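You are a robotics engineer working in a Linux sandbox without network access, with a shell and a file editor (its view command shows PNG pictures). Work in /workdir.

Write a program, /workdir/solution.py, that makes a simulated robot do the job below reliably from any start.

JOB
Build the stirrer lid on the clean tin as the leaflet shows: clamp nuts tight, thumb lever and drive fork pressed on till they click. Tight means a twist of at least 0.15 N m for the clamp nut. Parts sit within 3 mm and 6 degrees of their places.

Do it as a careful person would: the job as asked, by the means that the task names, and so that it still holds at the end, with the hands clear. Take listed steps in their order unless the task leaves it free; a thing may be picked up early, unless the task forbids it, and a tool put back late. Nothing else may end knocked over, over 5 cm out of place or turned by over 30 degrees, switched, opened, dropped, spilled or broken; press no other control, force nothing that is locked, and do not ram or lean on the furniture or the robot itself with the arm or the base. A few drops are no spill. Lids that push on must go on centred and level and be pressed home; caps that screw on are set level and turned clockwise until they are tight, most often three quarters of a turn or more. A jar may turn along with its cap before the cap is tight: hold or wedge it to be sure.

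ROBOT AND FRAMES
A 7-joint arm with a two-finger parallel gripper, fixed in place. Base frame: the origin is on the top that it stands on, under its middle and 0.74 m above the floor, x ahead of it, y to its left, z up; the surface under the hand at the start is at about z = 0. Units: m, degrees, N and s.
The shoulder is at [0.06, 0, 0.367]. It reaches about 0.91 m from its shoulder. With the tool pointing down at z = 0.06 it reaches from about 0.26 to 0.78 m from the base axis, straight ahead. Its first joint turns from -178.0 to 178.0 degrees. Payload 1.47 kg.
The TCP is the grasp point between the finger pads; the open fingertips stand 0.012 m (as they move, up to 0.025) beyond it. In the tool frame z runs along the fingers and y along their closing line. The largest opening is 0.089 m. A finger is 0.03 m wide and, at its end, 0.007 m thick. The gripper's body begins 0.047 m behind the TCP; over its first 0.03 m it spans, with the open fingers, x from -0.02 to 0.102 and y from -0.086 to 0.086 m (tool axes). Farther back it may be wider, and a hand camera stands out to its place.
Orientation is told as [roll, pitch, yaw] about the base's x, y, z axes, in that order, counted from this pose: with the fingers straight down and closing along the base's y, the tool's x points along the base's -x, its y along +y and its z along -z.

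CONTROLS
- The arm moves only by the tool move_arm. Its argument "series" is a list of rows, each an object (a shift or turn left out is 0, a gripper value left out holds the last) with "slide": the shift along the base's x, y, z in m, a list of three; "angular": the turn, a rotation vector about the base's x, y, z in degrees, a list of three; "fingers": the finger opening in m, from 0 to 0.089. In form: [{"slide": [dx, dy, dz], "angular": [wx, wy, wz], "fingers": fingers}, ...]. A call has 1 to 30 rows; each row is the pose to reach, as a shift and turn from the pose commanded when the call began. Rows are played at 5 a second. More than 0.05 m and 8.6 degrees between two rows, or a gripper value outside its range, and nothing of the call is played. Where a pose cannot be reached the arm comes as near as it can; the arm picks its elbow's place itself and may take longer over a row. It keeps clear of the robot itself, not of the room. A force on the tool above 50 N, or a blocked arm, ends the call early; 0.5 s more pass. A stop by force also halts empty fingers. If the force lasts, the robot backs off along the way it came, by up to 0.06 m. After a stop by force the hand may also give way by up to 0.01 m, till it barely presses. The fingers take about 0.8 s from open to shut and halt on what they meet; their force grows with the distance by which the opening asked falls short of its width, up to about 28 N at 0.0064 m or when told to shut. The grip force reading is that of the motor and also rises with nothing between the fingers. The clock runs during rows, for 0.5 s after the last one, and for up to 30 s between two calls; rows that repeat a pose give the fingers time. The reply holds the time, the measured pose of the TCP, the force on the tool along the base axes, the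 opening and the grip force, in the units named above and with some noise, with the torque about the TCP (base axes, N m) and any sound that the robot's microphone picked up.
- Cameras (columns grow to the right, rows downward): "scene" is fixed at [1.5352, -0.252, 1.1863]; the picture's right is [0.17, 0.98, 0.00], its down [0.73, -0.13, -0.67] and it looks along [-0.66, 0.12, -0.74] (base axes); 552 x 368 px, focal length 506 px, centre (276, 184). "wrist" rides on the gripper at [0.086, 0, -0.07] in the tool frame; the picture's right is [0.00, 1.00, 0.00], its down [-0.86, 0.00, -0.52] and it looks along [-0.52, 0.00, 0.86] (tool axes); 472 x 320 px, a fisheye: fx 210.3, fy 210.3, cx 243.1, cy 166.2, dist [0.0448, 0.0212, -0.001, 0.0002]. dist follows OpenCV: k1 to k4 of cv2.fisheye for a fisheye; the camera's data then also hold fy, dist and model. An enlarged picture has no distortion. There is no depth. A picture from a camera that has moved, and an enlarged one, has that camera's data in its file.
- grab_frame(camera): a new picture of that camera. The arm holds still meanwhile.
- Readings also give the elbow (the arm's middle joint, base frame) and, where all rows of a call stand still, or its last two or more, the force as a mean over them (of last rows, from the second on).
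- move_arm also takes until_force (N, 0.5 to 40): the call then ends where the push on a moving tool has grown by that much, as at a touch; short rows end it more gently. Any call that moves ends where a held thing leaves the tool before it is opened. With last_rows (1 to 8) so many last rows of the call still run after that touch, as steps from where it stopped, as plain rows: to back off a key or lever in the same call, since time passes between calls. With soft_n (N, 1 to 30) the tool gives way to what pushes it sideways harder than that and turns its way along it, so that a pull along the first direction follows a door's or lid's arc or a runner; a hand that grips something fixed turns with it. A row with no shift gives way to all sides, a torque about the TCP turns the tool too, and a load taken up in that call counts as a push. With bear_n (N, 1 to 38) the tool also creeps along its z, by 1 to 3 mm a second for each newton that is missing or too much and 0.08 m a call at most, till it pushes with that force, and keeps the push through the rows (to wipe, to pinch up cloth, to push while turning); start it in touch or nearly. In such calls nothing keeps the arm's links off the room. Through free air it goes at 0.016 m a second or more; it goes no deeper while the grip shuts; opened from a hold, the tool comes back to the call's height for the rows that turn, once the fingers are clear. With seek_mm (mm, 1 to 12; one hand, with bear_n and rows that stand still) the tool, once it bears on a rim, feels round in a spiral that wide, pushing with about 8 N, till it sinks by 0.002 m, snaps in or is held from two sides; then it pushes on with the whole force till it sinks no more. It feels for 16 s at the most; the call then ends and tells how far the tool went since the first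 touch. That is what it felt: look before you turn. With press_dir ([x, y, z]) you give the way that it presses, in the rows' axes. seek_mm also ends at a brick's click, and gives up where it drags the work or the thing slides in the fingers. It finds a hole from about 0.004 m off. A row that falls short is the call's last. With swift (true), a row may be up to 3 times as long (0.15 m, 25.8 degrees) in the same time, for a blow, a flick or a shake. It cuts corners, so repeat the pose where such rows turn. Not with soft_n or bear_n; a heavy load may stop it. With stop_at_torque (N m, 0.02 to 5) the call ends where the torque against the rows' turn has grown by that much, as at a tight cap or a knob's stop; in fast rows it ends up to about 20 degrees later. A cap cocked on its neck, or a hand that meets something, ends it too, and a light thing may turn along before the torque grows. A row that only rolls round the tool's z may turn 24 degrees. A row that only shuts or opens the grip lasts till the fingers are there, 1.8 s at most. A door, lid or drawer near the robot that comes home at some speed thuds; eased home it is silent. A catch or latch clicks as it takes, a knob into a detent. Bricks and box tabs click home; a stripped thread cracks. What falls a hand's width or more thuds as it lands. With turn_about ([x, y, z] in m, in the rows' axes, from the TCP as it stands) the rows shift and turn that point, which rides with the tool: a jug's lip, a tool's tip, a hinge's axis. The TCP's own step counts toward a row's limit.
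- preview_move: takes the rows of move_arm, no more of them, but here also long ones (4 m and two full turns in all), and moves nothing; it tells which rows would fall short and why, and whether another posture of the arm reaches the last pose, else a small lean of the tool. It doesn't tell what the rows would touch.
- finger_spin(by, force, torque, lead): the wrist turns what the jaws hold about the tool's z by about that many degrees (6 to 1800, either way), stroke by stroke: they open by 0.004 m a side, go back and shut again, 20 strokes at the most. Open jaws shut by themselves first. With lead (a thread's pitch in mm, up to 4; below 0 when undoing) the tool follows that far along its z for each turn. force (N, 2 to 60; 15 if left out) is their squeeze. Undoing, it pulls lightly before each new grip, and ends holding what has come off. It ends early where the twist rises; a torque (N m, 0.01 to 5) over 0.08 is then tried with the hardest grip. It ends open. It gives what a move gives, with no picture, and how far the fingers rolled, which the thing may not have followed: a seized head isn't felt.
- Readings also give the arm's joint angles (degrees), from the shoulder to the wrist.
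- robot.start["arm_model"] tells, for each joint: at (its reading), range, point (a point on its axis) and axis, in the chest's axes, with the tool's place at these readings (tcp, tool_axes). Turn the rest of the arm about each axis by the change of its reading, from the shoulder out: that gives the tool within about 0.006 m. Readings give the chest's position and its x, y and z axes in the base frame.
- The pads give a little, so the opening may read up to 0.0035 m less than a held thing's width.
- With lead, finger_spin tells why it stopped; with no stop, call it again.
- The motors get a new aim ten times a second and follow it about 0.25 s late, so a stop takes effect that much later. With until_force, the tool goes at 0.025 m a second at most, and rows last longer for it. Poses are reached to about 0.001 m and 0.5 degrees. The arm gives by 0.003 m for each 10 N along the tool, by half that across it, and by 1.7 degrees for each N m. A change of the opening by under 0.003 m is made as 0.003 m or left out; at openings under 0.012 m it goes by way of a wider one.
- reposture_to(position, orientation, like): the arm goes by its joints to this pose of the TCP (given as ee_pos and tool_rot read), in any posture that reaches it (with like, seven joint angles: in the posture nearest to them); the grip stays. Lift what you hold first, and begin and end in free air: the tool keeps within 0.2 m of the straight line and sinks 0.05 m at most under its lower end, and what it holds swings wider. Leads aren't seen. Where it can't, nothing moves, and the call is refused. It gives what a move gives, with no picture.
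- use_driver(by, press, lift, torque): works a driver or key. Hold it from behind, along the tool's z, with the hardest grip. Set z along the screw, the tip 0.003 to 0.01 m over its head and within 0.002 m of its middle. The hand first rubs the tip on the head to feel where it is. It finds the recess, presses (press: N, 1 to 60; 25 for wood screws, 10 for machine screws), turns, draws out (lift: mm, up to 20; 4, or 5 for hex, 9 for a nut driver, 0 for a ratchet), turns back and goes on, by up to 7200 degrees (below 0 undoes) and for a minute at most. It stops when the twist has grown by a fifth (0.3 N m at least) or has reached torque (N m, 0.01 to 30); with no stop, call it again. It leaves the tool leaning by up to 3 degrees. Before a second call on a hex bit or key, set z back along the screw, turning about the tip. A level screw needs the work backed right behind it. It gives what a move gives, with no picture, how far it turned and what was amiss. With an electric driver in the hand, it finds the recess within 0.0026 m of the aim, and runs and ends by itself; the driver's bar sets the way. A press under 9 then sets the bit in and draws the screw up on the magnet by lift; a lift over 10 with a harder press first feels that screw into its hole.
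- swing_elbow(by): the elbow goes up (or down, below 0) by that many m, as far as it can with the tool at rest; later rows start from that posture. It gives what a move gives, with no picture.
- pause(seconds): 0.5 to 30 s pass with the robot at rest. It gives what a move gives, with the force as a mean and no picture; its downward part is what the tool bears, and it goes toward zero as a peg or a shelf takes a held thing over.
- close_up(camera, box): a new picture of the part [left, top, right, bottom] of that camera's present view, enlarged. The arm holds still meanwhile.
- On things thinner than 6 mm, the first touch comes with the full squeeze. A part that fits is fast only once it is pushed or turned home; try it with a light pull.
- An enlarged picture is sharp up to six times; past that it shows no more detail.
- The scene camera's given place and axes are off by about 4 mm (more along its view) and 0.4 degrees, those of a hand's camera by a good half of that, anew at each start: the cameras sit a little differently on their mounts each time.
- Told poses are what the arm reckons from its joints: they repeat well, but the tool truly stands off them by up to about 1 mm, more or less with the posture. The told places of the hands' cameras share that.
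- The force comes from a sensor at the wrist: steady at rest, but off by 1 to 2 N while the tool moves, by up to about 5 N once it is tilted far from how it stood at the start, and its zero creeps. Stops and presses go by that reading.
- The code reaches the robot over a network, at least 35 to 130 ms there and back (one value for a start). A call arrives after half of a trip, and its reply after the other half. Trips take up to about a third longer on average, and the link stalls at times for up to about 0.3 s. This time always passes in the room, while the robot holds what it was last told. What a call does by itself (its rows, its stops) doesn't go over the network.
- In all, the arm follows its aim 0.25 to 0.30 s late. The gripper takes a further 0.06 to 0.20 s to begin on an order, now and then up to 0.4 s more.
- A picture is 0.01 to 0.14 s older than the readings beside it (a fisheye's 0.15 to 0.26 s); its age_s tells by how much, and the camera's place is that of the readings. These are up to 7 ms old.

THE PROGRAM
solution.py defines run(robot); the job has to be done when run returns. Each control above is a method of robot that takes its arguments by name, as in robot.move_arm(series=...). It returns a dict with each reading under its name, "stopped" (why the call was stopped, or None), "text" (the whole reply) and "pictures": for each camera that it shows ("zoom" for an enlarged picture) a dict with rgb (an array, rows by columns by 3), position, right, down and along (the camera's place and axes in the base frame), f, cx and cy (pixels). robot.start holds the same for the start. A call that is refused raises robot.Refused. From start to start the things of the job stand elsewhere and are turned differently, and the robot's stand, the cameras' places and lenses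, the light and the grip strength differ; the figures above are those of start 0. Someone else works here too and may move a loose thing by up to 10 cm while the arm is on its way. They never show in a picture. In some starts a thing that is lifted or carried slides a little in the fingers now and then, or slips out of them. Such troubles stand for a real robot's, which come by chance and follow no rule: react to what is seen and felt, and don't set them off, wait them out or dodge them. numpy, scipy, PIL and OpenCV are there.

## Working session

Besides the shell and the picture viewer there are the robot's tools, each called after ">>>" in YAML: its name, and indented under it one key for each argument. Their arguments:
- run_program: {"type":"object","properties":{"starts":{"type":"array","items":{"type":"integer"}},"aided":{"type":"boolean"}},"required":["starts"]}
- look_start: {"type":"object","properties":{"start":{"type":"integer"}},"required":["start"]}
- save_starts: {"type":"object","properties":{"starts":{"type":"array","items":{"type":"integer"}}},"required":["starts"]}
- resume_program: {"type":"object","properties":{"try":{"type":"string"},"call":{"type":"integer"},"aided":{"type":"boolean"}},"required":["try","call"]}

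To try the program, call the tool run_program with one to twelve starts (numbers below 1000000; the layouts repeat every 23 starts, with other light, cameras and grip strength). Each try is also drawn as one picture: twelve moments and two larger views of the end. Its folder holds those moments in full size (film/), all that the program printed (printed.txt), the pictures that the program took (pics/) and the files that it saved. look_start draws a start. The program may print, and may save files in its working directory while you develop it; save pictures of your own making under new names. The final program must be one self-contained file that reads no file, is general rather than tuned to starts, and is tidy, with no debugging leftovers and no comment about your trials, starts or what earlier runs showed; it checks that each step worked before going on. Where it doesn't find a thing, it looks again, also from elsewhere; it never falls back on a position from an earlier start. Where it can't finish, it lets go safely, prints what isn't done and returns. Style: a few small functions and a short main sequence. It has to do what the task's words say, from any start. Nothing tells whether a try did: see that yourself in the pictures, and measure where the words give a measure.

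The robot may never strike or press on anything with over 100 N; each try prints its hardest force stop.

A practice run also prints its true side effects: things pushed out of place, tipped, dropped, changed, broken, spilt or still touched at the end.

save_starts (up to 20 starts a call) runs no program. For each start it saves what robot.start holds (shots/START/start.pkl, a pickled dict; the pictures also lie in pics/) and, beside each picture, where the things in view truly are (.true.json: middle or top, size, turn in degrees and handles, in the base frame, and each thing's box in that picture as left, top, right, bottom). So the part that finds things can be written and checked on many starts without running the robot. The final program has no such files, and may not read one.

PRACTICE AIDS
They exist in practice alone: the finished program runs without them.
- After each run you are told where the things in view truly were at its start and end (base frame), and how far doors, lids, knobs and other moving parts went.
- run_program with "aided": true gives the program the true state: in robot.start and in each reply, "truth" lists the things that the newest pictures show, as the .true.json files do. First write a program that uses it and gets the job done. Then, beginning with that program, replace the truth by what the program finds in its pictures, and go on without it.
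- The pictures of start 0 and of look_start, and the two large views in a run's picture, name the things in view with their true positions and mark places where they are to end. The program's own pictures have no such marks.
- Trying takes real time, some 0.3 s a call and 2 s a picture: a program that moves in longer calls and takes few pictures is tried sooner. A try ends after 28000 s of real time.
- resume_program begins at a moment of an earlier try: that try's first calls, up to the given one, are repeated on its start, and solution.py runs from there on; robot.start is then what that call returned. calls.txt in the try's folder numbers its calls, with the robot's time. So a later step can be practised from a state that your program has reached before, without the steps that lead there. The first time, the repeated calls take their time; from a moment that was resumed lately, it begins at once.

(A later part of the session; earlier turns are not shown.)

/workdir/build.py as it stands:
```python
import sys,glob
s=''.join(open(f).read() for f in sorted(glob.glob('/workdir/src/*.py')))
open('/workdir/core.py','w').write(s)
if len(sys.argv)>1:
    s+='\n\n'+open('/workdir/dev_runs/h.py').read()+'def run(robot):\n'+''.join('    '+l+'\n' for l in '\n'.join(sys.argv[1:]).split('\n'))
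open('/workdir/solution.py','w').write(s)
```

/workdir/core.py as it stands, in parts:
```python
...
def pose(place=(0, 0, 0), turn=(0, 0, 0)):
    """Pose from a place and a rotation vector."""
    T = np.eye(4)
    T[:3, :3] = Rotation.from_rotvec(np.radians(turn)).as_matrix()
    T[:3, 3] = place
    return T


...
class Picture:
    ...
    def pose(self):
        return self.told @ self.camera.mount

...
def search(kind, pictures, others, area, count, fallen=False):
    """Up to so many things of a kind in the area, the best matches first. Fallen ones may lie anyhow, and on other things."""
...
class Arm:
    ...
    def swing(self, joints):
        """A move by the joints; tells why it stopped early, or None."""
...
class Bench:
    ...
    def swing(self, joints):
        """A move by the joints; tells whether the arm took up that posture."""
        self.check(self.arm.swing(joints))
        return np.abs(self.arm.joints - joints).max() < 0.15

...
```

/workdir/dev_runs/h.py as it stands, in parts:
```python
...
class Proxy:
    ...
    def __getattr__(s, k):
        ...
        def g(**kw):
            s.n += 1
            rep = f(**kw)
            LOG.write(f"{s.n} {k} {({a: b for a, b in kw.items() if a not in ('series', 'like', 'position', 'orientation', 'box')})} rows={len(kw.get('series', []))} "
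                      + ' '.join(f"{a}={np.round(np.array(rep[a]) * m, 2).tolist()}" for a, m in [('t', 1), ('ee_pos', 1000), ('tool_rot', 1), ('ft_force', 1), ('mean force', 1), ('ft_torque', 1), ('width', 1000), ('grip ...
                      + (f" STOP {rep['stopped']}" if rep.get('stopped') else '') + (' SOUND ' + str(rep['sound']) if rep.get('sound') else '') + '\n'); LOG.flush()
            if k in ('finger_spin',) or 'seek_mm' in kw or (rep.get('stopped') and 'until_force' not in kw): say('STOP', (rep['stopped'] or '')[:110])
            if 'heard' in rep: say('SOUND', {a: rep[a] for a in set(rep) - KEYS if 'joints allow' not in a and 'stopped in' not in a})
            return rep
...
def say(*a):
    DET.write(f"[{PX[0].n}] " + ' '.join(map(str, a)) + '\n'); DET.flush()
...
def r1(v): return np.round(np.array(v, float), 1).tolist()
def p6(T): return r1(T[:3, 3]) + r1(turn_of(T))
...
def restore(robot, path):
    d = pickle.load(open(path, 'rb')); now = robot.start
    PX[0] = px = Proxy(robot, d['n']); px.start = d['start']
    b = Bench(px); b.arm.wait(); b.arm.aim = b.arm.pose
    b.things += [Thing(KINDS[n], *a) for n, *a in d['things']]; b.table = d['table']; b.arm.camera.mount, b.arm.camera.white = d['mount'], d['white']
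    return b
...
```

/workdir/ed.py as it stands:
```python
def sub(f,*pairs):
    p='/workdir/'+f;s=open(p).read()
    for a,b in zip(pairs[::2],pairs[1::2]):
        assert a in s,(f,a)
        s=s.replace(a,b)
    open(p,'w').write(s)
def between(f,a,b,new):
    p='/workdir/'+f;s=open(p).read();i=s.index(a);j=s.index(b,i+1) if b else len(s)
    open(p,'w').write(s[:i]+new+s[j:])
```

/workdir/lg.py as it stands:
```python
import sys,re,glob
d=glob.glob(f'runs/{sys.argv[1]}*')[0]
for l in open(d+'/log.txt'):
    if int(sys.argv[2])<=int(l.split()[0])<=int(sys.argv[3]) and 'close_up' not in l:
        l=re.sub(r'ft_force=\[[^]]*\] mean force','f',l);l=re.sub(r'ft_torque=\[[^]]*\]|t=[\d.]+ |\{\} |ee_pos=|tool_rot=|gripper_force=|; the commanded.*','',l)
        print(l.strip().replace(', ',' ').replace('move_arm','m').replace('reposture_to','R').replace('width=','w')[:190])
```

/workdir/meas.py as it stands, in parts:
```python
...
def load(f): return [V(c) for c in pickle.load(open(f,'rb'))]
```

View /workdir/tmp/a.png

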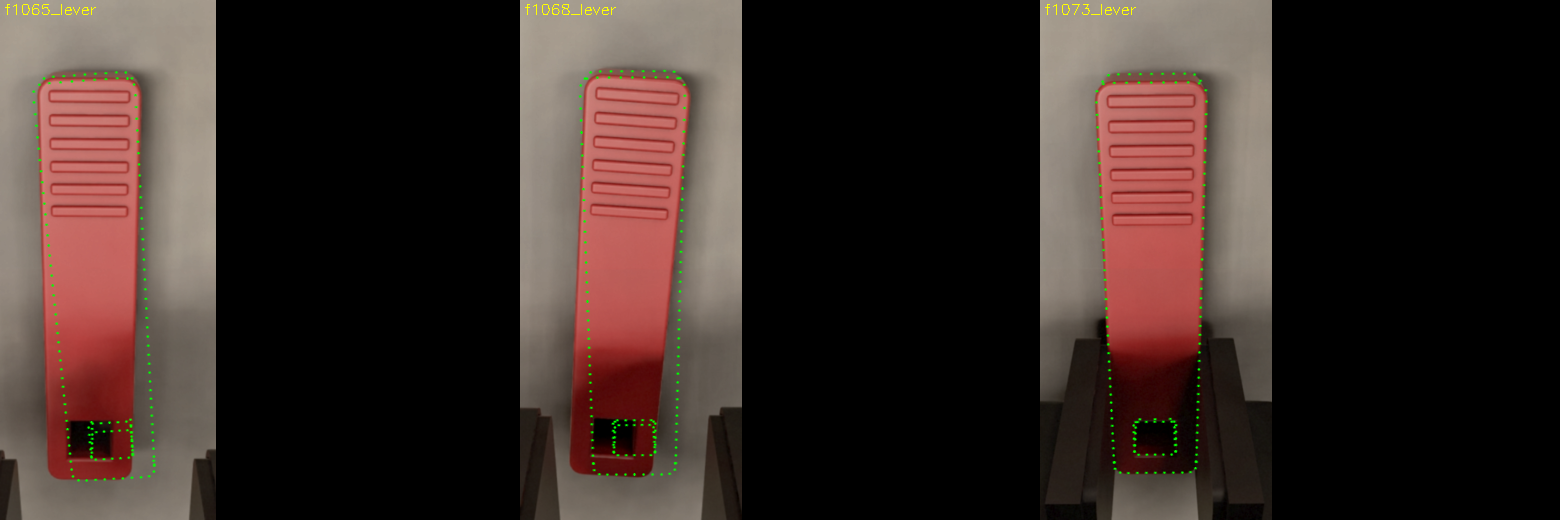

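```bash
cd /workdir && awk -F'[][]' '$2>=100 && $2<=170' runs/026_start9/detail.txt | cut -c1-200; python3 lg.py 026_start9 125 146
```

```text
[100]   fit paddle n2 s0.60 d[-0.2, -0.3, -0.0] r[0.0, -0.0, 0.3] at[180.3, 69.5, 90.3]
[101]   line  left[0.4, -0.1, 0.4] f[0.3, 0.3, -0.0] w16.0  
[102]   line 5 left[0.6, 0.4, 0.1] f[0.1, 0.1, 0.0] w16.0  
[103]   grip 0.0 -> 8.0 28.2N f[0.1, -0.0, 0.0]
[105]   fit paddle n1 s0.58 d[0.7, -0.7, -0.0] r[-0.0, -0.2, 0.0] at[180.1, 69.5, 90.4] hand
[107] STOP stopped in row 6: the held thing left the tool; the commanded pose is now the measured one
[107]   line  left[-0.3, -0.4, 0.6] f[0.0, -0.1, 1.5] w0.0 stopped in row 6: the held thi 
[108] SETBACK the paddle slipped out of the hand
[120]   search paddle [(0.54, [179.3, 95.8, 90.7], [0.0, 0.0, 1.0])]
[120]   plan paddle [179.3, 95.8, 90.7] c0.3 w8 t-13/-13 to[494.6, 1.0, 13.2] at[16.8, -0.0, 82.4]
[121]   grip 16.0 -> 16.0 0.0N f[0.0, 0.1, -0.1]
[127]   fit paddle n1 s0.62 d[-0.0, 0.0, -0.2] r[0.0, -0.0, 0.6] at[179.3, 95.9, 90.5]
[132]   fit paddle n2 s0.65 d[-0.1, -0.1, -0.1] r[0.0, -0.0, -0.1] at[179.2, 95.8, 90.3]
[134]   line 5 left[-0.2, -0.1, 0.3] f[0.2, 0.0, 0.2] w16.0  
[135]   grip 0.0 -> 8.0 27.8N f[0.2, 0.0, 0.2]
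[139]   fit paddle n1 s0.60 d[-0.2, -0.7, 0.0] r[0.1, 0.2, 0.0] at[178.4, 96.2, 90.4] hand
[140]   line  left[-0.2, 0.1, 0.6] f[0.2, 0.0, -0.4] w8.0  
[141] STOP stopped in row 5: the force on the tool passed its limit at 50 N (the readings are from after the stop); the c
[141]   line  left[-5.7, -2.8, -42.2] f[0.1, 0.2, -0.6] w8.0 stopped in row 5: the force on 
[142] SETBACK the arm stopped: stopped in row 5: the force on the tool passed its limit at 50 N (the readings are from after the stop); the commanded pose is now the measured one
[143] STOP stopped in row 3: the held thing left the tool; the commanded pose is now the measured one
[143]   line  left[0.2, 0.0, -0.9] f[0.1, 0.0, -0.3] w0.0 stopped in row 3: the held thi 
[144] SETBACK the paddle slipped out of the hand
[146]   line  left[-0.4, -0.4, 0.4] f[0.3, 0.1, 0.0] w0.0  
[156]   search paddle [(0.53, [189.2, 116.1, 90.8], [-0.0, 0.0, 1.0])]
[156]   plan paddle [189.2, 116.1, 90.8] c0.3 w8 t-13/-13 to[494.6, 1.0, 13.2] at[16.8, -0.0, 82.4]
[157]   grip 16.0 -> 16.0 0.0N f[0.0, 0.2, 0.2]
[163]   fit paddle n1 s0.65 d[-0.2, 0.2, -0.2] r[-0.0, -0.1, -1.1] at[189.0, 116.3, 90.6]
[164]   line  left[-0.0, -0.5, -0.4] f[0.2, 0.2, -0.2] w16.0  
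[168]   fit paddle n2 s0.66 d[0.0, -0.2, -0.1] r[0.0, -0.0, 0.2] at[189.0, 116.0, 90.5]
[170]   line 5 left[0.3, 0.2, -0.4] f[0.1, 0.2, 0.0] w16.0  
128 m rows=4 [180.4 97.2 200.8] [-0.1 -13.1 -135.9] f=[0.32 0.15 -0.3]  w16.0 0.1
133 m rows=4 [180.3 97.2 182.2] [-0.1 -13.1 -135.9] f=[0.28 0.14 0.03]  w16.0 0.0
134 m {'until_force': 5} rows=6 [180.6 97.2 174.7] [-0.1 -13.1 -135.9] f=[0.18 0.03 0.19]  w16.0 0.1
135 m rows=1 [180.5 97.1 174.5] [-0.1 -13.1 -135.9] f=[0.17 0.01 0.24]  w8.0 27.8
140 m rows=7 [180.6 97.4 200.0] [-0.1 -13.1 -135.9] f=[0.22 0.02 -0.42]  w8.0 27.4
141 m rows=6 [175.1 94.5 261.8] [0.1 -13.5 -136.0] ft_force=[0.1 0.2 -0.6]  w8.0 28.1 STOP stopped in row 5: the force on the tool passed its limit at 50 N (the readings are from after the s
142 pause {'seconds': 1} rows=0 [175.0 94.4 261.3] [0.1 -13.6 -136.0] f=[0.16 0.17 -0.55]  w8.0 27.3
143 m rows=4 [175.3 94.5 304.4] [0.1 -13.4 -136.0] ft_force=[0.1 0.0 -0.3]  w0.0 22.3 STOP stopped in row 3: the held thing left the tool
144 pause {'seconds': 1} rows=0 [175.3 94.5 304.4] [0.1 -13.6 -136.0] f=[0.25 0.04 -0.19]  w0.0 22.6
145 R rows=0 [235.5 145.7 284.0] [-0.1 -0.3 -139.8] ft_force=[0.5 0.0 0.1]  w0.0 22.7
146 m rows=3 [235.5 145.4 284.2] [0.0 0.0 -139.8] f=[0.34 0.07 0.02]  w0.0 22.6
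```

```bash
cd /workdir && awk -F'[][]' '$2>=150 && $2<=215' runs/026_start25/detail.txt | cut -c1-170; python3 lg.py 026_start25 160 205
```

```text
[154]   fit lid n1 s0.56 d[-1.0, 1.3, -0.7] r[-0.0, 0.0, -0.3] at[837.8, -285.5, 25.3]
[159]   fit lid n2 s0.60 d[0.1, 0.1, -0.1] r[-0.0, 0.0, 0.1] at[837.9, -285.4, 25.2]
[161]   line 5 left[0.0, 0.1, 0.4] f[0.4, -0.3, 0.0] w25.2  
[162]   grip 0.0 -> 16.0 27.3N f[0.1, -0.2, 0.2]
[166]   fit lid n1 s0.39 d[0.1, 0.6, 0.0] r[0.2, 0.1, -0.1] at[837.9, -284.9, 25.5] hand
[175] SETBACK the arm finds no way
[184] SETBACK the arm finds no way
[192] SETBACK the arm finds no way
[200]   line  left[-0.6, -0.3, 0.1] f[0.4, -0.1, -1.6] w16.0  
[204]   fit lid n1 s0.37 d[0.8, -0.9, 0.0] r[0.5, 0.4, -0.2] at[698.4, -161.0, 51.4] hand
[206]   line 3 left[0.3, -0.7, 3.1] f[-0.1, 0.2, 0.4] w16.0 stopped in row 11: the force o 
[207]   grip 22.6 -> 22.5 0.0N f[0.3, 0.0, 0.0]
[208]   line  left[-0.8, 0.3, 0.0] f[-0.0, 0.1, -0.2] w22.5  
[208]   plan lid [700.0, -160.0, 26.4] c0.9 w16 t0/0 to[529.9, -36.0, 124.1] at[4.0, 0.0, 22.6]
[210]   grip 23.6 -> 22.5 0.0N f[0.1, 0.0, -0.1]
[214]   line  left[-0.5, -0.3, 0.4] f[-0.1, 0.0, -0.5] w22.5  
160 m rows=4 [822.3 -291.1 54.6] [-0.1 -51.8 21.5] f=[0.34 -0.47 -0.03]  w25.2 0.1
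161 m {'until_force': 5} rows=6 [822.4 -291.4 47.0] [-0.1 -51.8 21.5] f=[0.39 -0.33 0.05]  w25.2 0.0
162 m rows=1 [822.5 -291.5 46.9] [-0.3 -51.9 21.6] f=[0.1 -0.21 0.17]  w16.0 27.3
167 m rows=7 [822.3 -291.5 71.5] [-0.2 -51.8 21.5] f=[0.3 -0.49 -1.53]  w16.0 27.7
168 m rows=3 [822.2 -291.2 78.2] [-0.1 -51.7 21.5] f=[0.21 -0.29 -1.58]  w16.0 28.1
173 R rows=0 [739.1 -259.1 379.0] [-0.2 -25.9 21.4] ft_force=[0.2 -0.3 -1.3]  w16.0 28.4
178 R rows=0 [739.8 -258.4 429.2] [-0.1 -25.8 21.3] ft_force=[0.0 -0.5 -1.7]  w16.0 27.7
180 R rows=0 [655.2 -226.9 559.1] [-0.1 -25.9 21.3] ft_force=[0.4 -0.5 -1.9]  w16.0 28.2
183 R rows=0 [487.0 -162.0 689.6] [-0.1 -26.0 21.3] ft_force=[0.3 -0.1 -1.6]  w16.0 28.4
187 R rows=0 [404.4 -131.2 739.5] [0.0 -25.9 21.2] ft_force=[0.2 -0.3 -1.4]  w16.0 28.1
190 R rows=0 [236.9 -66.5 789.2] [0.0 -26.1 21.2] ft_force=[0.1 -0.2 -1.5]  w16.0 27.5
194 R rows=0 [504.8 -280.8 512.1] [9.6 -0.4 112.5] ft_force=[-0.2 0.2 -1.8]  w16.0 27.9
198 R rows=0 [702.4 -143.7 130.3] [-0.2 -26.0 -99.6] ft_force=[-0.1 0.2 -1.6]  w16.0 27.6
199 R rows=0 [702.2 -144.2 80.6] [-0.3 -52.1 -99.7] ft_force=[-0.2 0.0 -1.2]  w16.0 27.6
200 m rows=3 [701.8 -143.6 72.8] [-0.5 -52.1 -99.6] f=[0.38 -0.08 -1.56]  w16.0 27.9
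205 m rows=5 [703.1 -142.8 52.5] [-1.2 -52.7 -98.6] f=[0.18 -0.01 -1.78]  w16.0 27.5
```

```bash
cd /workdir && python3 lg.py 026_start9 102 109; ls runs/026_start9/film | head -3; ls runs/026_start9/pics | wc -l; python3 -c "
import cv2,glob
im=cv2.imread(sorted(glob.glob('runs/026_start9/film/*'))[0]);print(im.shape)
cv2.imwrite('tmp/a.png',cv2.resize(im,None,fx=2,fy=2,interpolation=cv2.INTER_CUBIC))"
```

```text
102 m {'until_force': 5} rows=6 [182.4 72.7 174.2] [0.1 -19.4 -117.7] f=[0.06 0.06 0.03]  w16.0 0.1
103 m rows=1 [182.4 72.7 174.2] [0.1 -19.4 -117.2] f=[0.13 -0.03 0.04]  w8.0 28.2
106 m rows=7 [182.2 72.9 199.4] [0.1 -19.4 -117.2] f=[0.12 0.14 -0.5]  w8.0 27.6
107 m rows=6 [182.1 72.3 304.7] [0.2 -19.2 -117.3] f=[0.03 -0.13 1.49]  w0.0 22.1 STOP stopped in row 6: the held thing left the tool
108 pause {'seconds': 1} rows=0 [182.1 72.4 304.7] [0.1 -19.4 -117.2] f=[0.23 0.33 -0.18]  w0.0 21.7
109 R rows=0 [221.1 140.5 283.5] [0.2 -0.3 -119.8] ft_force=[0.5 -0.2 -0.3]  w0.0 21.6
00_0s.png
01_64s.png
02_141s.png
828
(400, 640, 3)
```

View /workdir/tmp/a.png

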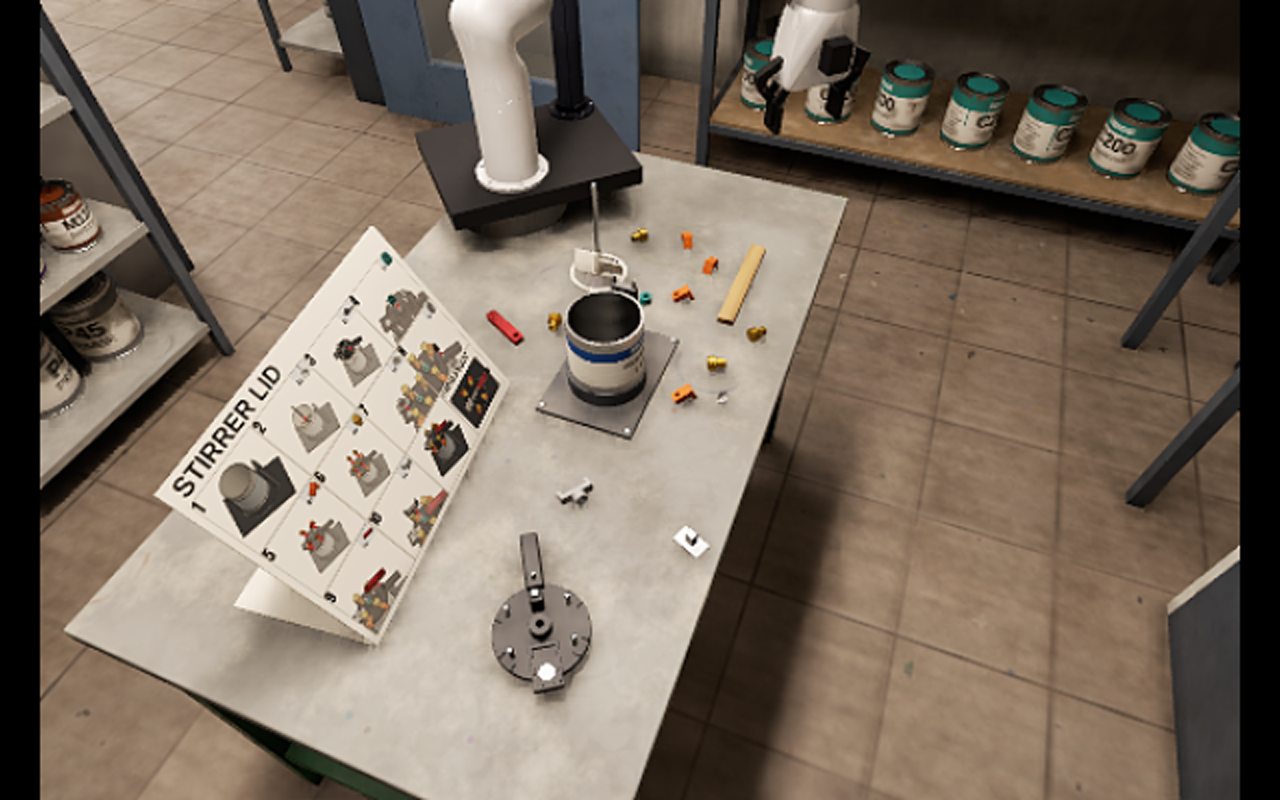

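```bash
cd /workdir && python3 - <<'E'
from ed import *
sub('dev_runs/h.py',"""            rep = f(**kw)
""","""            try: rep = f(**kw)
            except s.r.Refused as e:
                say('REFUSED', k, r1(np.array(kw.get('position', 0)) * 1000), r1(kw.get('orientation', 0)), r1(kw.get('like', 0)), str(e)[:250]); raise
""")
E
python3 -c "
import pickle
for s in (25,26): print(pickle.load(open(f'/workdir/runs/026_start{s}/st1.pkl','rb'))['n'])"; head -3 runs/026_start25/calls.txt; sed -n 166,182p runs/026_start25/calls.txt | cut -c1-260; awk -F'[][]' '$2>=170 && $2<=200' runs/026_start26/detail.txt | cut -c1-150;  python3 lg.py 026_start26 172 200
```

```text
116
116
1 2.0 s move_arm
2 5.7 s reposture_to
3 8.7 s reposture_to
166 234.5 s close_up
167 236.8 s move_arm
168 238.0 s move_arm
169 240.9 s reposture_to
170 243.2 s reposture_to
171 244.6 s reposture_to
172 246.5 s reposture_to
173 249.4 s reposture_to
174 251.2 s reposture_to
175 256.1 s reposture_to
176 259.7 s reposture_to
177 261.0 s reposture_to
178 262.2 s move_arm
179 262.2 s close_up
180 262.4 s close_up
181 262.5 s close_up
182 262.6 s close_up
[170]   grip 28.0 -> 28.5 0.0N f[0.1, 0.2, 0.1]
[175]   fit seal n1 s0.79 d[0.5, -0.0, 0.1] r[-0.0, -0.0, -4.5] at[432.5, 23.5, 5.8]
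[177]   fit seal n2 s0.80 d[-0.2, 0.1, 0.3] r[-0.0, -0.0, -1.1] at[432.3, 23.6, 6.1]
[179]   line 5 left[0.1, 0.4, 0.6] f[-0.0, 0.3, 0.3] w28.5  
[180]   grip 0.0 -> 19.5 27.6N f[-0.0, 0.3, 0.3]
[181]   fit seal n1 s0.73 d[0.5, -0.1, 0.0] r[-0.0, 0.4, 0.0] at[432.3, 23.4, 6.7] hand
[182]   line  left[0.2, 0.4, 0.5] f[-0.0, 0.2, 0.1] w19.5  
[186] SETBACK the arm finds no way
[191]   fit seal n1 s0.72 d[1.3, 0.4, 0.0] r[0.1, 0.4, -0.0] at[458.5, -259.8, 31.9] hand
[193]   line 3 left[0.2, 0.2, 2.5] f[0.3, 0.3, 0.6] w19.5 stopped in row 12: the force o 
[194]   grip 27.0 -> 26.7 0.1N f[0.1, 0.3, 0.3]
[195]   line  left[-0.5, 0.0, 0.4] f[-0.1, 0.4, 0.2] w26.7  
[195]   plan seal [460.0, -260.0, 7.0] c0.1 w20 t0/0 to[529.3, -106.4, 157.5] at[0.0, 0.0, 21.5]
[197]   grip 28.0 -> 26.7 0.1N f[-0.1, 0.2, -0.0]
[200]   fit seal n1 s0.80 d[1.3, -0.8, -0.1] r[0.0, 0.0, -1.5] at[461.3, -260.8, 6.9]
172 R rows=0 [342.6 17.4 137.7] [0.1 -19.8 -73.6] ft_force=[0.1 0.2 0.1]  w28.5 0.1
173 R rows=0 [432.1 23.0 87.4] [-0.3 -19.6 -73.2] ft_force=[-0.4 0.2 0.1]  w28.5 0.0
174 m rows=3 [432.1 23.1 76.6] [-0.1 -19.6 -73.2] f=[0.04 0.22 -0.16]  w28.5 0.0
176 m rows=4 [432.1 22.7 58.1] [-0.2 -19.6 -77.9] f=[0.13 0.15 0.06]  w28.5 0.1
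178 m rows=4 [432.5 22.9 40.2] [-0.2 -19.6 -78.9] f=[0.15 0.33 0.04]  w28.5 0.0
179 m {'until_force': 5} rows=6 [432.5 23.2 32.9] [-0.2 -19.6 -78.9] f=[-0.03 0.3 0.27]  w28.5 0.1
180 m rows=1 [432.5 23.1 32.9] [-0.2 -19.6 -78.9] f=[-0.04 0.29 0.31]  w19.5 27.6
182 m rows=7 [432.6 23.2 57.8] [-0.2 -19.6 -78.9] f=[-0.04 0.23 0.06]  w19.5 27.8
183 m rows=3 [432.6 23.2 86.5] [-0.2 -19.6 -78.9] f=[-0.13 0.24 0.46]  w19.5 28.0
184 m rows=3 [432.4 22.5 111.7] [-0.2 -19.6 -78.9] f=[-0.22 0.33 0.56]  w19.5 27.9
185 m rows=3 [432.1 22.9 136.6] [-0.2 -19.6 -78.9] f=[-0.09 0.32 0.48]  w19.5 28.4
186 m rows=3 [431.9 22.8 161.7] [-0.2 -19.6 -78.9] f=[-0.22 0.19 0.51]  w19.5 28.2
187 m rows=4 [432.2 22.8 196.2] [-0.2 -19.6 -78.9] f=[-0.16 0.12 0.32]  w19.5 27.8
188 R rows=0 [459.6 -260.3 272.9] [-0.1 -20.0 150.0] ft_force=[0.0 -0.1 0.0]  w19.5 27.4
189 R rows=0 [459.6 -260.2 63.1] [0.0 -20.0 150.1] ft_force=[0.0 0.3 -0.3]  w19.5 27.4
190 m rows=3 [459.7 -260.1 58.1] [0.0 -20.0 150.1] f=[-0.05 0.29 0.19]  w19.5 27.9
192 m rows=5 [461.6 -260.2 38.1] [0.0 -20.0 150.1] f=[-0.06 0.35 0.08]  w19.5 28.1
193 m {'until_force': 3} rows=14 [461.5 -260.2 32.6] [0.0 -20.0 150.1] ft_force=[0.3 0.3 0.6]  w19.5 28.1 STOP stopped in row 12: the force on the tool changed by as much as was asked
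194 m rows=1 [461.5 -260.2 32.5] [0.0 -20.0 150.1] f=[0.06 0.27 0.32]  w26.7 0.1
195 m rows=6 [461.0 -260.2 63.0] [0.0 -20.0 150.1] f=[-0.07 0.37 0.25]  w26.7 0.0
196 m rows=3 [461.2 -260.4 72.8] [0.0 -20.0 150.1] f=[-0.18 0.33 -0.08]  w26.7 0.1
197 m rows=1 [461.2 -260.4 72.8] [0.0 -20.0 150.1] f=[-0.1 0.23 -0.01]  w26.7 0.1
198 R rows=0 [460.3 -259.9 73.2] [0.1 -0.1 150.2] ft_force=[0.1 0.6 0.2]  w26.7 0.1
199 m rows=3 [460.1 -260.0 73.2] [0.1 -0.2 150.2] f=[0.04 0.33 0.16]  w26.7 0.0
```

```bash
cd /workdir && sed -n 112,118p runs/026_start25/calls.txt; python3 lg.py 026_start25 112 118; python3 build.py "b=restore(robot,'/workdir/runs/026_start25/st1.pkl'); steps(b,1,2)"; awk -F'[][]' '$2>=165 && $2<=171' runs/026_start26/detail.txt | cut -c1-150
```

```text
112 174.3 s move_arm
113 174.4 s close_up
114 176.5 s reposture_to
115 177.9 s move_arm
116 177.9 s close_up
117 183.4 s move_arm
118 184.9 s reposture_to
112 m rows=3 [521.3 -44.9 263.9] [-0.1 -0.1 -140.2] f=[-0.05 -0.08 0.05]  w14.7 0.1
114 R rows=0 [523.1 -26.6 264.2] [0.1 -15.0 -59.9] ft_force=[0.2 -0.4 0.3]  w14.7 0.0
115 m rows=3 [523.3 -26.3 263.8] [0.1 -15.0 -60.0] f=[-0.03 -0.2 0.18]  w14.7 0.1
117 m rows=1 [523.2 -26.3 263.8] [0.1 -15.0 -60.0] f=[-0.01 -0.19 0.18]  w25.6 0.1
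118 R rows=0 [620.3 -131.4 180.2] [-0.3 -3.0 -111.6] ft_force=[-0.2 -0.1 -0.2]  w25.6 0.0
[165]   line  left[-0.2, -0.4, -0.5] f[-0.0, 0.2, 0.1] w32.4  
[169] INSPECT lid [-0.6, 0.0, 0.4] [0.1, 0.0, -0.2] 0.63
[169] WATCH
[169] DONE 1 lid 496s [-0.6, 0.0, 0.4, 0.0, 0.0, -0.2]
[169] STEP 2 seal
[169]   plan seal [431.9, 23.5, 5.7] c1.8 w20 t-19/-20 to[529.3, -106.4, 157.5] at[9.5, 0.0, 24.4]
[170]   grip 28.0 -> 28.5 0.0N f[0.1, 0.2, 0.1]
```

>>> resume_program:
  try: "026_start25"
  call: 116

```text
start 25: the program ran to its end; ended at 291 s after 93 calls; force stops 0; side effects: none; picture: runs/027_start25/film.png
truly, at the start (base frame, m): stirrer paddle middle [0.274, -0.022, 0.092], turned -135.0 degrees; stirrer lid middle [0.838, -0.286, 0.027], turned -158.0 degrees; shaft seal middle [0.598, -0.225, 0.007], turned 126.0 degrees; rim clamp middle [0.603, 0.054, 0.007], turned 63.0 degrees; rim clamp middle [0.282, 0.28, 0.007], turned 165.0 degrees; rim clamp middle [0.311, 0.117, 0.007], turned -48.0 degrees; rim clamp middle [0.635, 0.117, 0.007], turned 17.0 degrees; pouring slide middle [0.363, 0.021, 0.012], turned -36.0 degrees; lever spring middle [0.409, 0.185, 0.009], turned 84.0 degrees; clamp nut middle [0.577, 0.146, 0.011], turned -174.0 degrees; clamp nut middle [0.324, 0.209, 0.011], turned 7.0 degrees; clamp nut middle [0.368, 0.411, 0.011], turned -58.0 degrees; clamp nut middle [0.451, 0.119, 0.011], turned 80.0 degrees; thumb lever middle [0.785, -0.038, 0.006], turned -162.0 degrees; drive fork middle [0.627, -0.112, 0.008], turned 158.0 degrees; clamp rest middle [0.424, 0.255, 0.006], turned 135.0 degrees
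truly, at the end (base frame, m): stirrer paddle middle [0.53, -0.035, 0.104], turned -46.0 degrees; stirrer lid middle [0.511, -0.016, 0.152], turned 135.0 degrees; shaft seal middle [0.598, -0.225, 0.007], turned 126.0 degrees; rim clamp middle [0.603, 0.054, 0.007], turned 63.0 degrees; rim clamp middle [0.282, 0.28, 0.007], turned 165.0 degrees; rim clamp middle [0.311, 0.117, 0.007], turned -48.0 degrees; rim clamp middle [0.635, 0.117, 0.007], turned 17.0 degrees; pouring slide middle [0.363, 0.021, 0.012], turned -36.0 degrees; lever spring middle [0.409, 0.185, 0.009], turned 84.0 degrees; clamp nut middle [0.577, 0.146, 0.011], turned -174.0 degrees; clamp nut middle [0.324, 0.209, 0.011], turned 7.0 degrees; clamp nut middle [0.368, 0.411, 0.011], turned -58.0 degrees; clamp nut middle [0.451, 0.119, 0.011], turned 80.0 degrees; thumb lever middle [0.785, -0.038, 0.006], turned -162.0 degrees; drive fork middle [0.681, 0.02, 0.008], turned 100.0 degrees
done 209 245
```

```bash
cd /workdir && grep -E "REFUSED|SETBACK|plan" runs/027_start25/detail.txt | cut -c1-330; python3 lg.py 027_start25 130 175
```

```text
[146]   plan lid [838.8, -286.8, 26.0] c5.2 w16 t-52/-52 to[529.9, -36.0, 124.1] at[6.6, 0.0, 26.4]
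[170] REFUSED reposture_to [787.9, -89.9, 202.7] [-23.5, 1.9, 126.5] [-13.6, 48.6, 4.6, 72.5, 18.5, 43.0, 30.2] it found no way there; nothing moved
[171] REFUSED reposture_to [774.6, -101.0, 160.2] [-19.9, 0.7, 123.0] [-14.1, 51.2, 4.5, 74.1, 15.1, 41.0, 34.9] it found no way there; nothing moved
[172] REFUSED reposture_to [799.5, -78.7, 237.6] [-26.2, 3.1, 129.9] [-13.1, 47.5, 4.6, 69.7, 20.8, 45.4, 26.4] it found no way there; nothing moved
[173] REFUSED reposture_to [750.4, -0.4, 352.5] [-3.1, 18.7, -175.4] [-3.9, 29.8, 3.4, 78.3, 4.0, 53.7, -8.2] it found no way there; nothing moved
[175] REFUSED reposture_to [637.0, -126.6, 314.1] [20.1, 16.6, 159.1] [-4.8, 17.0, -0.0, 102.2, -29.8, 54.5, 35.3] it found no way there; nothing moved
134 m rows=7 [620.0 -130.8 56.6] [0.0 -3.1 -111.8] f=[-0.02 0.09 -0.12]  w18.1 27.9
135 m rows=5 [619.4 -131.1 118.0] [0.0 -3.1 -111.8] f=[-0.17 0.12 -0.11]  w18.1 28.4
136 R rows=0 [619.6 -130.7 168.1] [0.0 -3.1 -111.8] ft_force=[0.3 -0.3 -0.2]  w18.1 27.8
137 R rows=0 [661.6 15.9 63.1] [0.1 -2.5 -169.6] ft_force=[0.0 0.0 -0.3]  w18.1 27.7
138 m rows=3 [660.9 15.9 58.2] [0.0 -2.5 -169.5] f=[0.09 0.19 -0.36]  w18.1 27.6
143 m rows=4 [661.8 16.0 38.8] [0.0 -2.0 -169.5] f=[0.07 0.02 -0.12]  w18.1 28.0
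144 m {'until_force': 3} rows=14 [661.4 16.2 31.4] [0.0 -2.0 -169.5] f=[-1.39 0.15 2.26]  w18.1 27.5 STOP stopped in row 14: the force on the tool changed by as much as was asked
145 m rows=1 [661.4 16.2 31.3] [0.0 -2.0 -169.5] f=[0.16 0.18 -0.02]  w25.2 0.0
146 m rows=6 [661.2 16.0 61.1] [0.0 -2.0 -169.5] f=[0.14 0.04 -0.21]  w25.2 0.0
147 m rows=3 [660.9 15.9 75.6] [0.0 -2.0 -169.5] f=[0.04 0.07 -0.04]  w25.2 0.1
148 m rows=1 [660.8 15.9 75.4] [0.0 -2.0 -169.5] f=[0.16 0.08 -0.22]  w25.2 0.1
149 R rows=0 [773.5 -100.0 77.1] [-21.9 -12.5 108.9] ft_force=[0.0 -0.3 -0.5]  w25.2 0.0
150 R rows=0 [822.6 -293.1 110.4] [0.0 -51.9 21.5] ft_force=[0.5 -0.5 -0.3]  w25.2 0.1
151 m rows=3 [822.9 -293.0 91.9] [-0.1 -51.9 21.7] f=[0.51 -0.55 -0.19]  w25.2 0.1
156 m rows=4 [822.4 -292.0 73.0] [-0.1 -51.9 21.7] f=[0.43 -0.24 -0.06]  w25.2 0.1
161 m rows=4 [821.8 -291.4 54.6] [-0.2 -51.9 21.7] f=[0.36 -0.56 0.07]  w25.2 0.2
162 m {'until_force': 5} rows=6 [822.0 -291.8 47.0] [-0.2 -51.9 21.7] f=[0.3 -0.33 -0.09]  w25.2 0.1
163 m rows=1 [822.0 -291.8 47.0] [-0.2 -51.9 21.8] f=[0.11 -0.19 0.16]  w16.0 27.5
168 m rows=7 [821.9 -291.2 71.7] [-0.1 -51.8 21.7] f=[0.22 -0.47 -1.58]  w16.0 28.3
169 m rows=3 [821.9 -291.7 78.2] [-0.1 -51.8 21.7] f=[0.2 -0.32 -1.57]  w16.0 27.7
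174 R rows=0 [737.7 -258.8 378.0] [-0.1 -26.0 21.8] ft_force=[0.0 -0.3 -1.8]  w16.0 27.5
```

```bash
cd /workdir && cat > tmp/acc.py <<'E'
import glob,re,numpy as np
from scipy.spatial.transform import Rotation as R
out=[];gaps=0
for d in sorted(glob.glob('runs/02[56]_start*')):
    last=None;ln=0
    for l in open(d+'/log.txt'):
        n=int(l.split()[0]);gap=n-ln-1;ln=n
        m=re.search(r'tool_rot=\[([^]]*)\].*width=([\d.]+) gripper_force=([\d.]+)',l)
        if gap: out.append((d[5:],n,'GAP',gap,last and last[1]))
        if not m: continue
        g=R.from_euler('xyz',eval(m[1]),degrees=True).as_matrix()[2];held=float(m[2])>1 and float(m[3])>15
        if 'reposture' in l and last is not None:
            a=np.degrees(np.arccos(np.clip(g@last[0],-1,1)))
            if a>36: out.append((d[5:],n,held,round(a),float(m[2])))
        last=g,held
print([o for o in out if o[2] is True][:60])
print(sorted(o[3] for o in out if o[2] is False)[-20:])
print([o for o in out if o[2]=='GAP'])
E
python3 tmp/acc.py
```

```text
[('025_start1', 480, True, 37, 22.1), ('025_start1', 481, True, 42, 22.1), ('025_start1', 619, True, 67, 21.6), ('025_start1', 772, True, 63, 21.6), ('025_start1', 773, True, 57, 21.6), ('025_start1', 926, True, 68, 21.6), ('025_start1', 1379, True, 49, 47.9), ('025_start1', 1380, True, 52, 47.9), ('025_start10', 444, True, 44, 22.0), ('025_start10', 577, True, 52, 22.0), ('025_start10', 578, True, 52, 22.0), ('025_start10', 693, True, 65, 21.6), ('025_start10', 829, True, 39, 21.6), ('025_start11', 443, True, 38, 22.0), ('025_start11', 560, True, 38, 22.0), ('025_start11', 700, True, 39, 21.6), ('025_start11', 834, True, 40, 21.6), ('025_start11', 836, True, 39, 21.6), ('025_start11', 1147, True, 52, 48.0), ('025_start11', 1148, True, 58, 48.0), ('025_start23',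 333, True, 38, 20.0), ('025_start23', 334, True, 51, 20.0), ('025_start23', 612, True, 51, 30.8), ('025_start23', 613, True, 63, 30.8), ('025_start23', 2309, True, 46, 21.9), ('025_start23', 2310, True, 40, 21.9), ('025_start23', 2451, True, 39, 21.6), ('025_start23', 2453, True, 38, 21.6), ('025_start23', 5869, True, 45, 14.0), ('025_start23', 6014, True, 47, 12.4), ('025_start27', 244, True, 47, 20.0), ('025_start27', 245, True, 78, 20.0), ('025_start27', 440, True, 39, 16.0), ('025_start27', 515, True, 45, 30.8), ('025_start27', 562, True, 51, 30.8), ('025_start27', 1183, True, 50, 21.6), ('025_start27', 1184, True, 62, 21.6), ('025_start27', 1221, True, 39, 21.6), ('025_start27', 1257, True, 57, 21.6), ('025_start27', 1412, True, 48, 22.0), ('025_start27', 1439, True, 44, 22.0), ('025_start27', 1505, True, 50, 21.6), ('025_start27', 1506, True, 63, 21.6), ('025_start29', 482, True, 64, 31.4), ('025_start29', 615, True, 44, 15.8), ('025_start29', 649, True, 55, 15.8), ('025_start29', 650, True, 65, 15.8), ('025_start29', 758, True, 38, 22.1), ('025_start29', 760, True, 39, 22.1), ('025_start29', 942, True, 67, 21.5), ('025_start29', 1074, True, 50, 21.5), ('025_start29', 1075, True, 66, 21.5), ('025_start29', 2840, True, 59, 12.9), ('025_start29', 2946, True, 69, 81.5), ('025_start29', 2947, True, 52, 81.5), ('025_start29', 3079, True, 56, 47.9), ('025_start7', 467, True, 38, 22.0), ('025_start7', 578, True, 49, 22.0), ('025_start7', 579, True, 74, 22.0), ('025_start7', 722, True, 40, 21.6)]
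[53, 54, 54, 54, 54, 56, 56, 57, 57, 58, 59, 60, 61, 63, 63, 65, 65, 65, 66, 66]
[('025_start23', 522, 'GAP', 1, False), ('025_start23', 537, 'GAP', 1, True), ('025_start23', 539, 'GAP', 1, True), ('025_start23', 848, 'GAP', 1, False), ('025_start23', 851, 'GAP', 2, False), ('025_start23', 853, 'GAP', 1, False), ('025_start23', 855, 'GAP', 1, False), ('025_start23', 857, 'GAP', 1, False), ('025_start23', 1065, 'GAP', 1, False), ('025_start23', 1068, 'GAP', 2, False), ('025_start23', 1070, 'GAP', 1, False), ('025_start23', 1072, 'GAP', 1, False), ('025_start23', 1074, 'GAP', 1, False), ('025_start23', 1283, 'GAP', 1, False), ('025_start23', 1285, 'GAP', 1, False), ('025_start23', 1287, 'GAP', 1, False), ('025_start23', 1289, 'GAP', 1, False), ('025_start23', 1291, 'GAP', 1, False), ('025_start23', 1293, 'GAP', 1, False), ('025_start23', 1501, 'GAP', 1, False), ('025_start23', 1504, 'GAP', 2, False), ('025_start23', 1506, 'GAP', 1, False), ('025_start23', 1508, 'GAP', 1, False), ('025_start23', 1510, 'GAP', 1, False), ('025_start23', 1715, 'GAP', 1, False), ('025_start23', 1718, 'GAP', 2, False), ('025_start23', 1720, 'GAP', 1, False), ('025_start23', 1722, 'GAP', 1, False), ('025_start23', 1724, 'GAP', 1, False), ('025_start23', 1929, 'GAP', 1, False), ('025_start23', 1932, 'GAP', 2, False), ('025_start23', 1934, 'GAP', 1, False), ('025_start23', 1936, 'GAP', 1, False), ('025_start23', 1938, 'GAP', 1, False), ('025_start23', 2147, 'GAP', 1, False), ('025_start23', 2149, 'GAP', 1, False), ('025_start23', 2151, 'GAP', 1, False), ('025_start23', 2153, 'GAP', 1, False), ('025_start23', 2155, 'GAP', 1, False), ('025_start23', 2157, 'GAP', 1, False), ('025_start23', 2741, 'GAP', 1, False), ('025_start23', 2745, 'GAP', 3, False), ('025_start23', 2747, 'GAP', 1, False), ('025_start23',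 2749, 'GAP', 1, False), ('025_start23', 2934, 'GAP', 1, False), ('025_start23', 2937, 'GAP', 2, False), ('025_start23', 2939, 'GAP', 1, False), ('025_start23', 2941, 'GAP', 1, False), ('025_start23', 2943, 'GAP', 1, False), ('025_start23', 3150, 'GAP', 1, False), ('025_start23', 3153, 'GAP', 2, False), ('025_start23', 3155, 'GAP', 1, False), ('025_start23', 3157, 'GAP', 1, False), ('025_start23', 3159, 'GAP', 1, False), ('025_start23', 3389, 'GAP', 1, False), ('025_start23', 3393, 'GAP', 3, False), ('025_start23', 3395, 'GAP', 1, False), ('025_start23', 3397, 'GAP', 1, False), ('025_start23', 3589, 'GAP', 1, False), ('025_start23', 3591, 'GAP', 1, False), ('025_start23', 3593, 'GAP', 1, False), ('025_start23', 3595, 'GAP', 1, False), ('025_start23', 3597, 'GAP', 1, False), ('025_start23', 3599, 'GAP', 1, False), ('025_start23', 3828, 'GAP', 1, False), ('025_start23', 3832, 'GAP', 3, False), ('025_start23', 3834, 'GAP', 1, False), ('025_start23', 3836, 'GAP', 1, False), ('025_start23', 4025, 'GAP', 1, False), ('025_start23', 4028, 'GAP', 2, False), ('025_start23', 4030, 'GAP', 1, False), ('025_start23', 4032, 'GAP', 1, False), ('025_start23', 4034, 'GAP', 1, False), ('025_start23', 4242, 'GAP', 1, False), ('025_start23', 4245, 'GAP', 2, False), ('025_start23', 4247, 'GAP', 1, False), ('025_start23', 4249, 'GAP', 1, False), ('025_start23', 4251, 'GAP', 1, False), ('025_start23', 4481, 'GAP', 1, False), ('025_start23', 4485, 'GAP', 3, False), ('025_start23', 4487, 'GAP', 1, False), ('025_start23', 4489, 'GAP', 1, False), ('025_start23', 4700, 'GAP', 1, False), ('025_start23', 4704, 'GAP', 3, False), ('025_start23', 4706, 'GAP', 1, False), ('025_start23', 4708, 'GAP', 1, False), ('025_start23', 4894, 'GAP', 1, False), ('025_start23', 4897, 'GAP', 2, False), ('025_start23',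 4899, 'GAP', 1, False), ('025_start23', 4901, 'GAP', 1, False), ('025_start23', 4903, 'GAP', 1, False), ('025_start23', 5110, 'GAP', 1, False), ('025_start23', 5113, 'GAP', 2, False), ('025_start23', 5115, 'GAP', 1, False), ('025_start23', 5117, 'GAP', 1, False), ('025_start23', 5119, 'GAP', 1, False), ('025_start23', 5325, 'GAP', 1, False), ('025_start23', 5328, 'GAP', 2, False), ('025_start23', 5330, 'GAP', 1, False), ('025_start23', 5332, 'GAP', 1, False), ('025_start23', 5334, 'GAP', 1, False), ('025_start23', 5563, 'GAP', 1, False), ('025_start23', 5567, 'GAP', 3, False), ('025_start23', 5569, 'GAP', 1, False), ('025_start23', 5571, 'GAP', 1, False), ('025_start23', 5756, 'GAP', 1, False), ('025_start23', 5759, 'GAP', 2, False), ('025_start23', 5761, 'GAP', 1, False), ('025_start23', 5763, 'GAP', 1, False), ('025_start23', 5765, 'GAP', 1, False), ('025_start27', 517, 'GAP', 1, True), ('025_start27', 520, 'GAP', 2, True), ('025_start27', 705, 'GAP', 1, True), ('025_start27', 709, 'GAP', 3, True), ('025_start27', 1408, 'GAP', 1, True), ('025_start27', 1410, 'GAP', 1, True), ('025_start27', 1441, 'GAP', 1, True), ('025_start27', 1444, 'GAP', 2, True), ('025_start28', 338, 'GAP', 2, False), ('025_start28', 340, 'GAP', 1, False), ('025_start28', 342, 'GAP', 1, False), ('025_start28', 344, 'GAP', 1, False), ('025_start28', 346, 'GAP', 1, False), ('025_start28', 559, 'GAP', 2, False), ('025_start28', 561, 'GAP', 1, False), ('025_start28', 563, 'GAP', 1, False), ('025_start28', 565, 'GAP', 1, False), ('025_start28', 567, 'GAP', 1, False), ('025_start28', 776, 'GAP', 1, False), ('025_start28', 778, 'GAP', 1, False), ('025_start28', 780, 'GAP', 1, False), ('025_start28', 782, 'GAP', 1, False), ('025_start28', 784, 'GAP', 1, False), ('025_start28', 786, 'GAP', 1, False), ('025_start28',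 999, 'GAP', 2, False), ('025_start28', 1001, 'GAP', 1, False), ('025_start28', 1003, 'GAP', 1, False), ('025_start28', 1005, 'GAP', 1, False), ('025_start28', 1007, 'GAP', 1, False), ('025_start28', 1215, 'GAP', 1, False), ('025_start28', 1219, 'GAP', 3, False), ('025_start28', 1221, 'GAP', 1, False), ('025_start28', 1223, 'GAP', 1, False), ('025_start28', 1429, 'GAP', 1, False), ('025_start28', 1432, 'GAP', 2, False), ('025_start28', 1434, 'GAP', 1, False), ('025_start28', 1436, 'GAP', 1, False), ('025_start28', 1438, 'GAP', 1, False), ('025_start28', 1638, 'GAP', 2, False), ('025_start28', 1640, 'GAP', 1, False), ('025_start28', 1642, 'GAP', 1, False), ('025_start28', 1644, 'GAP', 1, False), ('025_start28', 1646, 'GAP', 1, False), ('025_start29', 1378, 'GAP', 1, False), ('025_start29', 1382, 'GAP', 3, False), ('025_start29', 1384, 'GAP', 1, False), ('025_start29', 1386, 'GAP', 1, False), ('025_start29', 1589, 'GAP', 1, False), ('025_start29', 1593, 'GAP', 3, False), ('025_start29', 1595, 'GAP', 1, False), ('025_start29', 1597, 'GAP', 1, False), ('025_start29', 1800, 'GAP', 1, False), ('025_start29', 1804, 'GAP', 3, False), ('025_start29', 1806, 'GAP', 1, False), ('025_start29', 1808, 'GAP', 1, False), ('025_start29', 2015, 'GAP', 1, False), ('025_start29', 2019, 'GAP', 3, False), ('025_start29', 2021, 'GAP', 1, False), ('025_start29', 2023, 'GAP', 1, False), ('025_start29', 2230, 'GAP', 1, False), ('025_start29', 2234, 'GAP', 3, False), ('025_start29', 2236, 'GAP', 1, False), ('025_start29', 2238, 'GAP', 1, False), ('025_start29', 2445, 'GAP', 1, False), ('025_start29', 2449, 'GAP', 3, False), ('025_start29', 2451, 'GAP', 1, False), ('025_start29', 2453, 'GAP', 1, False), ('025_start29', 2662, 'GAP', 1, False), ('025_start29', 2666, 'GAP', 3, False), ('025_start29', 2668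, 'GAP', 1, False), ('025_start29', 2670, 'GAP', 1, False), ('025_start7', 708, 'GAP', 2, False), ('026_start25', 173, 'GAP', 4, True), ('026_start25', 178, 'GAP', 4, True), ('026_start25', 180, 'GAP', 1, True), ('026_start25', 183, 'GAP', 2, True), ('026_start25', 187, 'GAP', 3, True), ('026_start25', 190, 'GAP', 2, True), ('026_start25', 194, 'GAP', 3, True), ('026_start25', 198, 'GAP', 3, True), ('026_start28', 362, 'GAP', 1, True), ('026_start9', 1172, 'GAP', 2, True)]
```

```bash
cd /workdir && sed -n 168,172p runs/027_start25/calls.txt; cat > tmp/exp.txt <<'E'
b=restore(robot,'/workdir/runs/026_start25/st1.pkl'); a=b.arm; q0=a.joints.copy(); print(r1(np.degrees(q0)), p6(a.pose), a.opening)
q1=np.radians([-4.8, 17.0, -0.0, 102.2, -29.8, 54.5, 35.3])
for n in (1,2,3,5):
    ok=[]
    for q in np.linspace(q0,q1,n+1)[1:]:
        a.swing(q); ok.append(bool(np.abs(a.joints-q).max()<.15))
        if not ok[-1]: break
    print(n,ok,r1(np.degrees(a.joints)),r1(a.pose[:3,3]),a.opening)
    a.swing(q0); print('back',np.abs(a.joints-q0).max()<.15)
E
python3 build.py "$(cat tmp/exp.txt)"
```

```text
168 236.8 s move_arm
169 238.1 s move_arm
170 241.0 s reposture_to
171 242.5 s reposture_to
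172 245.9 s reposture_to
```

>>> resume_program:
  try: "027_start25"
  call: 170

```text
start 25: the program ran to its end; ended at 258 s after 16 calls; force stops 0; side effects: wt lid is still touched; picture: runs/028_start25/film.png
truly, at the start (base frame, m): stirrer paddle middle [0.274, -0.022, 0.092], turned -135.0 degrees; stirrer lid middle [0.838, -0.286, 0.027], turned -158.0 degrees; shaft seal middle [0.598, -0.225, 0.007], turned 126.0 degrees; rim clamp middle [0.603, 0.054, 0.007], turned 63.0 degrees; rim clamp middle [0.282, 0.28, 0.007], turned 165.0 degrees; rim clamp middle [0.311, 0.117, 0.007], turned -48.0 degrees; rim clamp middle [0.635, 0.117, 0.007], turned 17.0 degrees; pouring slide middle [0.363, 0.021, 0.012], turned -36.0 degrees; lever spring middle [0.409, 0.185, 0.009], turned 84.0 degrees; clamp nut middle [0.577, 0.146, 0.011], turned -174.0 degrees; clamp nut middle [0.324, 0.209, 0.011], turned 7.0 degrees; clamp nut middle [0.368, 0.411, 0.011], turned -58.0 degrees; clamp nut middle [0.451, 0.119, 0.011], turned 80.0 degrees; thumb lever middle [0.785, -0.038, 0.006], turned -162.0 degrees; drive fork middle [0.627, -0.112, 0.008], turned 158.0 degrees; clamp rest middle [0.424, 0.255, 0.006], turned 135.0 degrees
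truly, at the end (base frame, m): stirrer paddle middle [0.531, -0.035, 0.104], turned -46.0 degrees; stirrer lid middle [0.646, -0.14, 0.292], turned 14.0 degrees; shaft seal middle [0.598, -0.225, 0.007], turned 126.0 degrees; rim clamp middle [0.603, 0.054, 0.007], turned 63.0 degrees; rim clamp middle [0.282, 0.28, 0.007], turned 165.0 degrees; rim clamp middle [0.311, 0.117, 0.007], turned -48.0 degrees; rim clamp middle [0.635, 0.117, 0.007], turned 17.0 degrees; pouring slide middle [0.363, 0.021, 0.012], turned -36.0 degrees; lever spring middle [0.409, 0.185, 0.009], turned 84.0 degrees; clamp nut middle [0.577, 0.146, 0.011], turned -174.0 degrees; clamp nut middle [0.324, 0.209, 0.011], turned 7.0 degrees; clamp nut middle [0.368, 0.411, 0.011], turned -58.0 degrees; clamp nut middle [0.451, 0.119, 0.011], turned 80.0 degrees; thumb lever middle [0.785, -0.038, 0.006], turned -162.0 degrees; drive fork middle [0.681, 0.02, 0.008], turned 100.0 degrees; leaflet middle [0.441, -0.306, 0.133], turned 145.0 degrees
[-25.7, 39.4, -1.1, 60.1, 21.9, 64.1, 125.1] [737.6, -259.8, 377.8, -29.0, 151.6, 6.4] 16.0
1 [False] [-25.7, 39.4, -1.1, 60.1, 21.9, 64.1, 125.1] [737.6, -259.8, 377.8] 16.0
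back True
2 [True, True] [-5.8, 17.1, 1.2, 102.0, -30.1, 54.8, 35.5] [636.9, -126.5, 313.9] 16.0
back False
3 [True, True, True] [-6.4, 17.0, 1.9, 102.2, -30.6, 54.8, 35.6] [636.8, -127.0, 313.0] 16.0
back False
5 [True, True, True, True, True] [-6.0, 16.9, 1.3, 102.2, -30.0, 54.5, 35.4] [636.7, -126.6, 314.4] 16.0
back False
```

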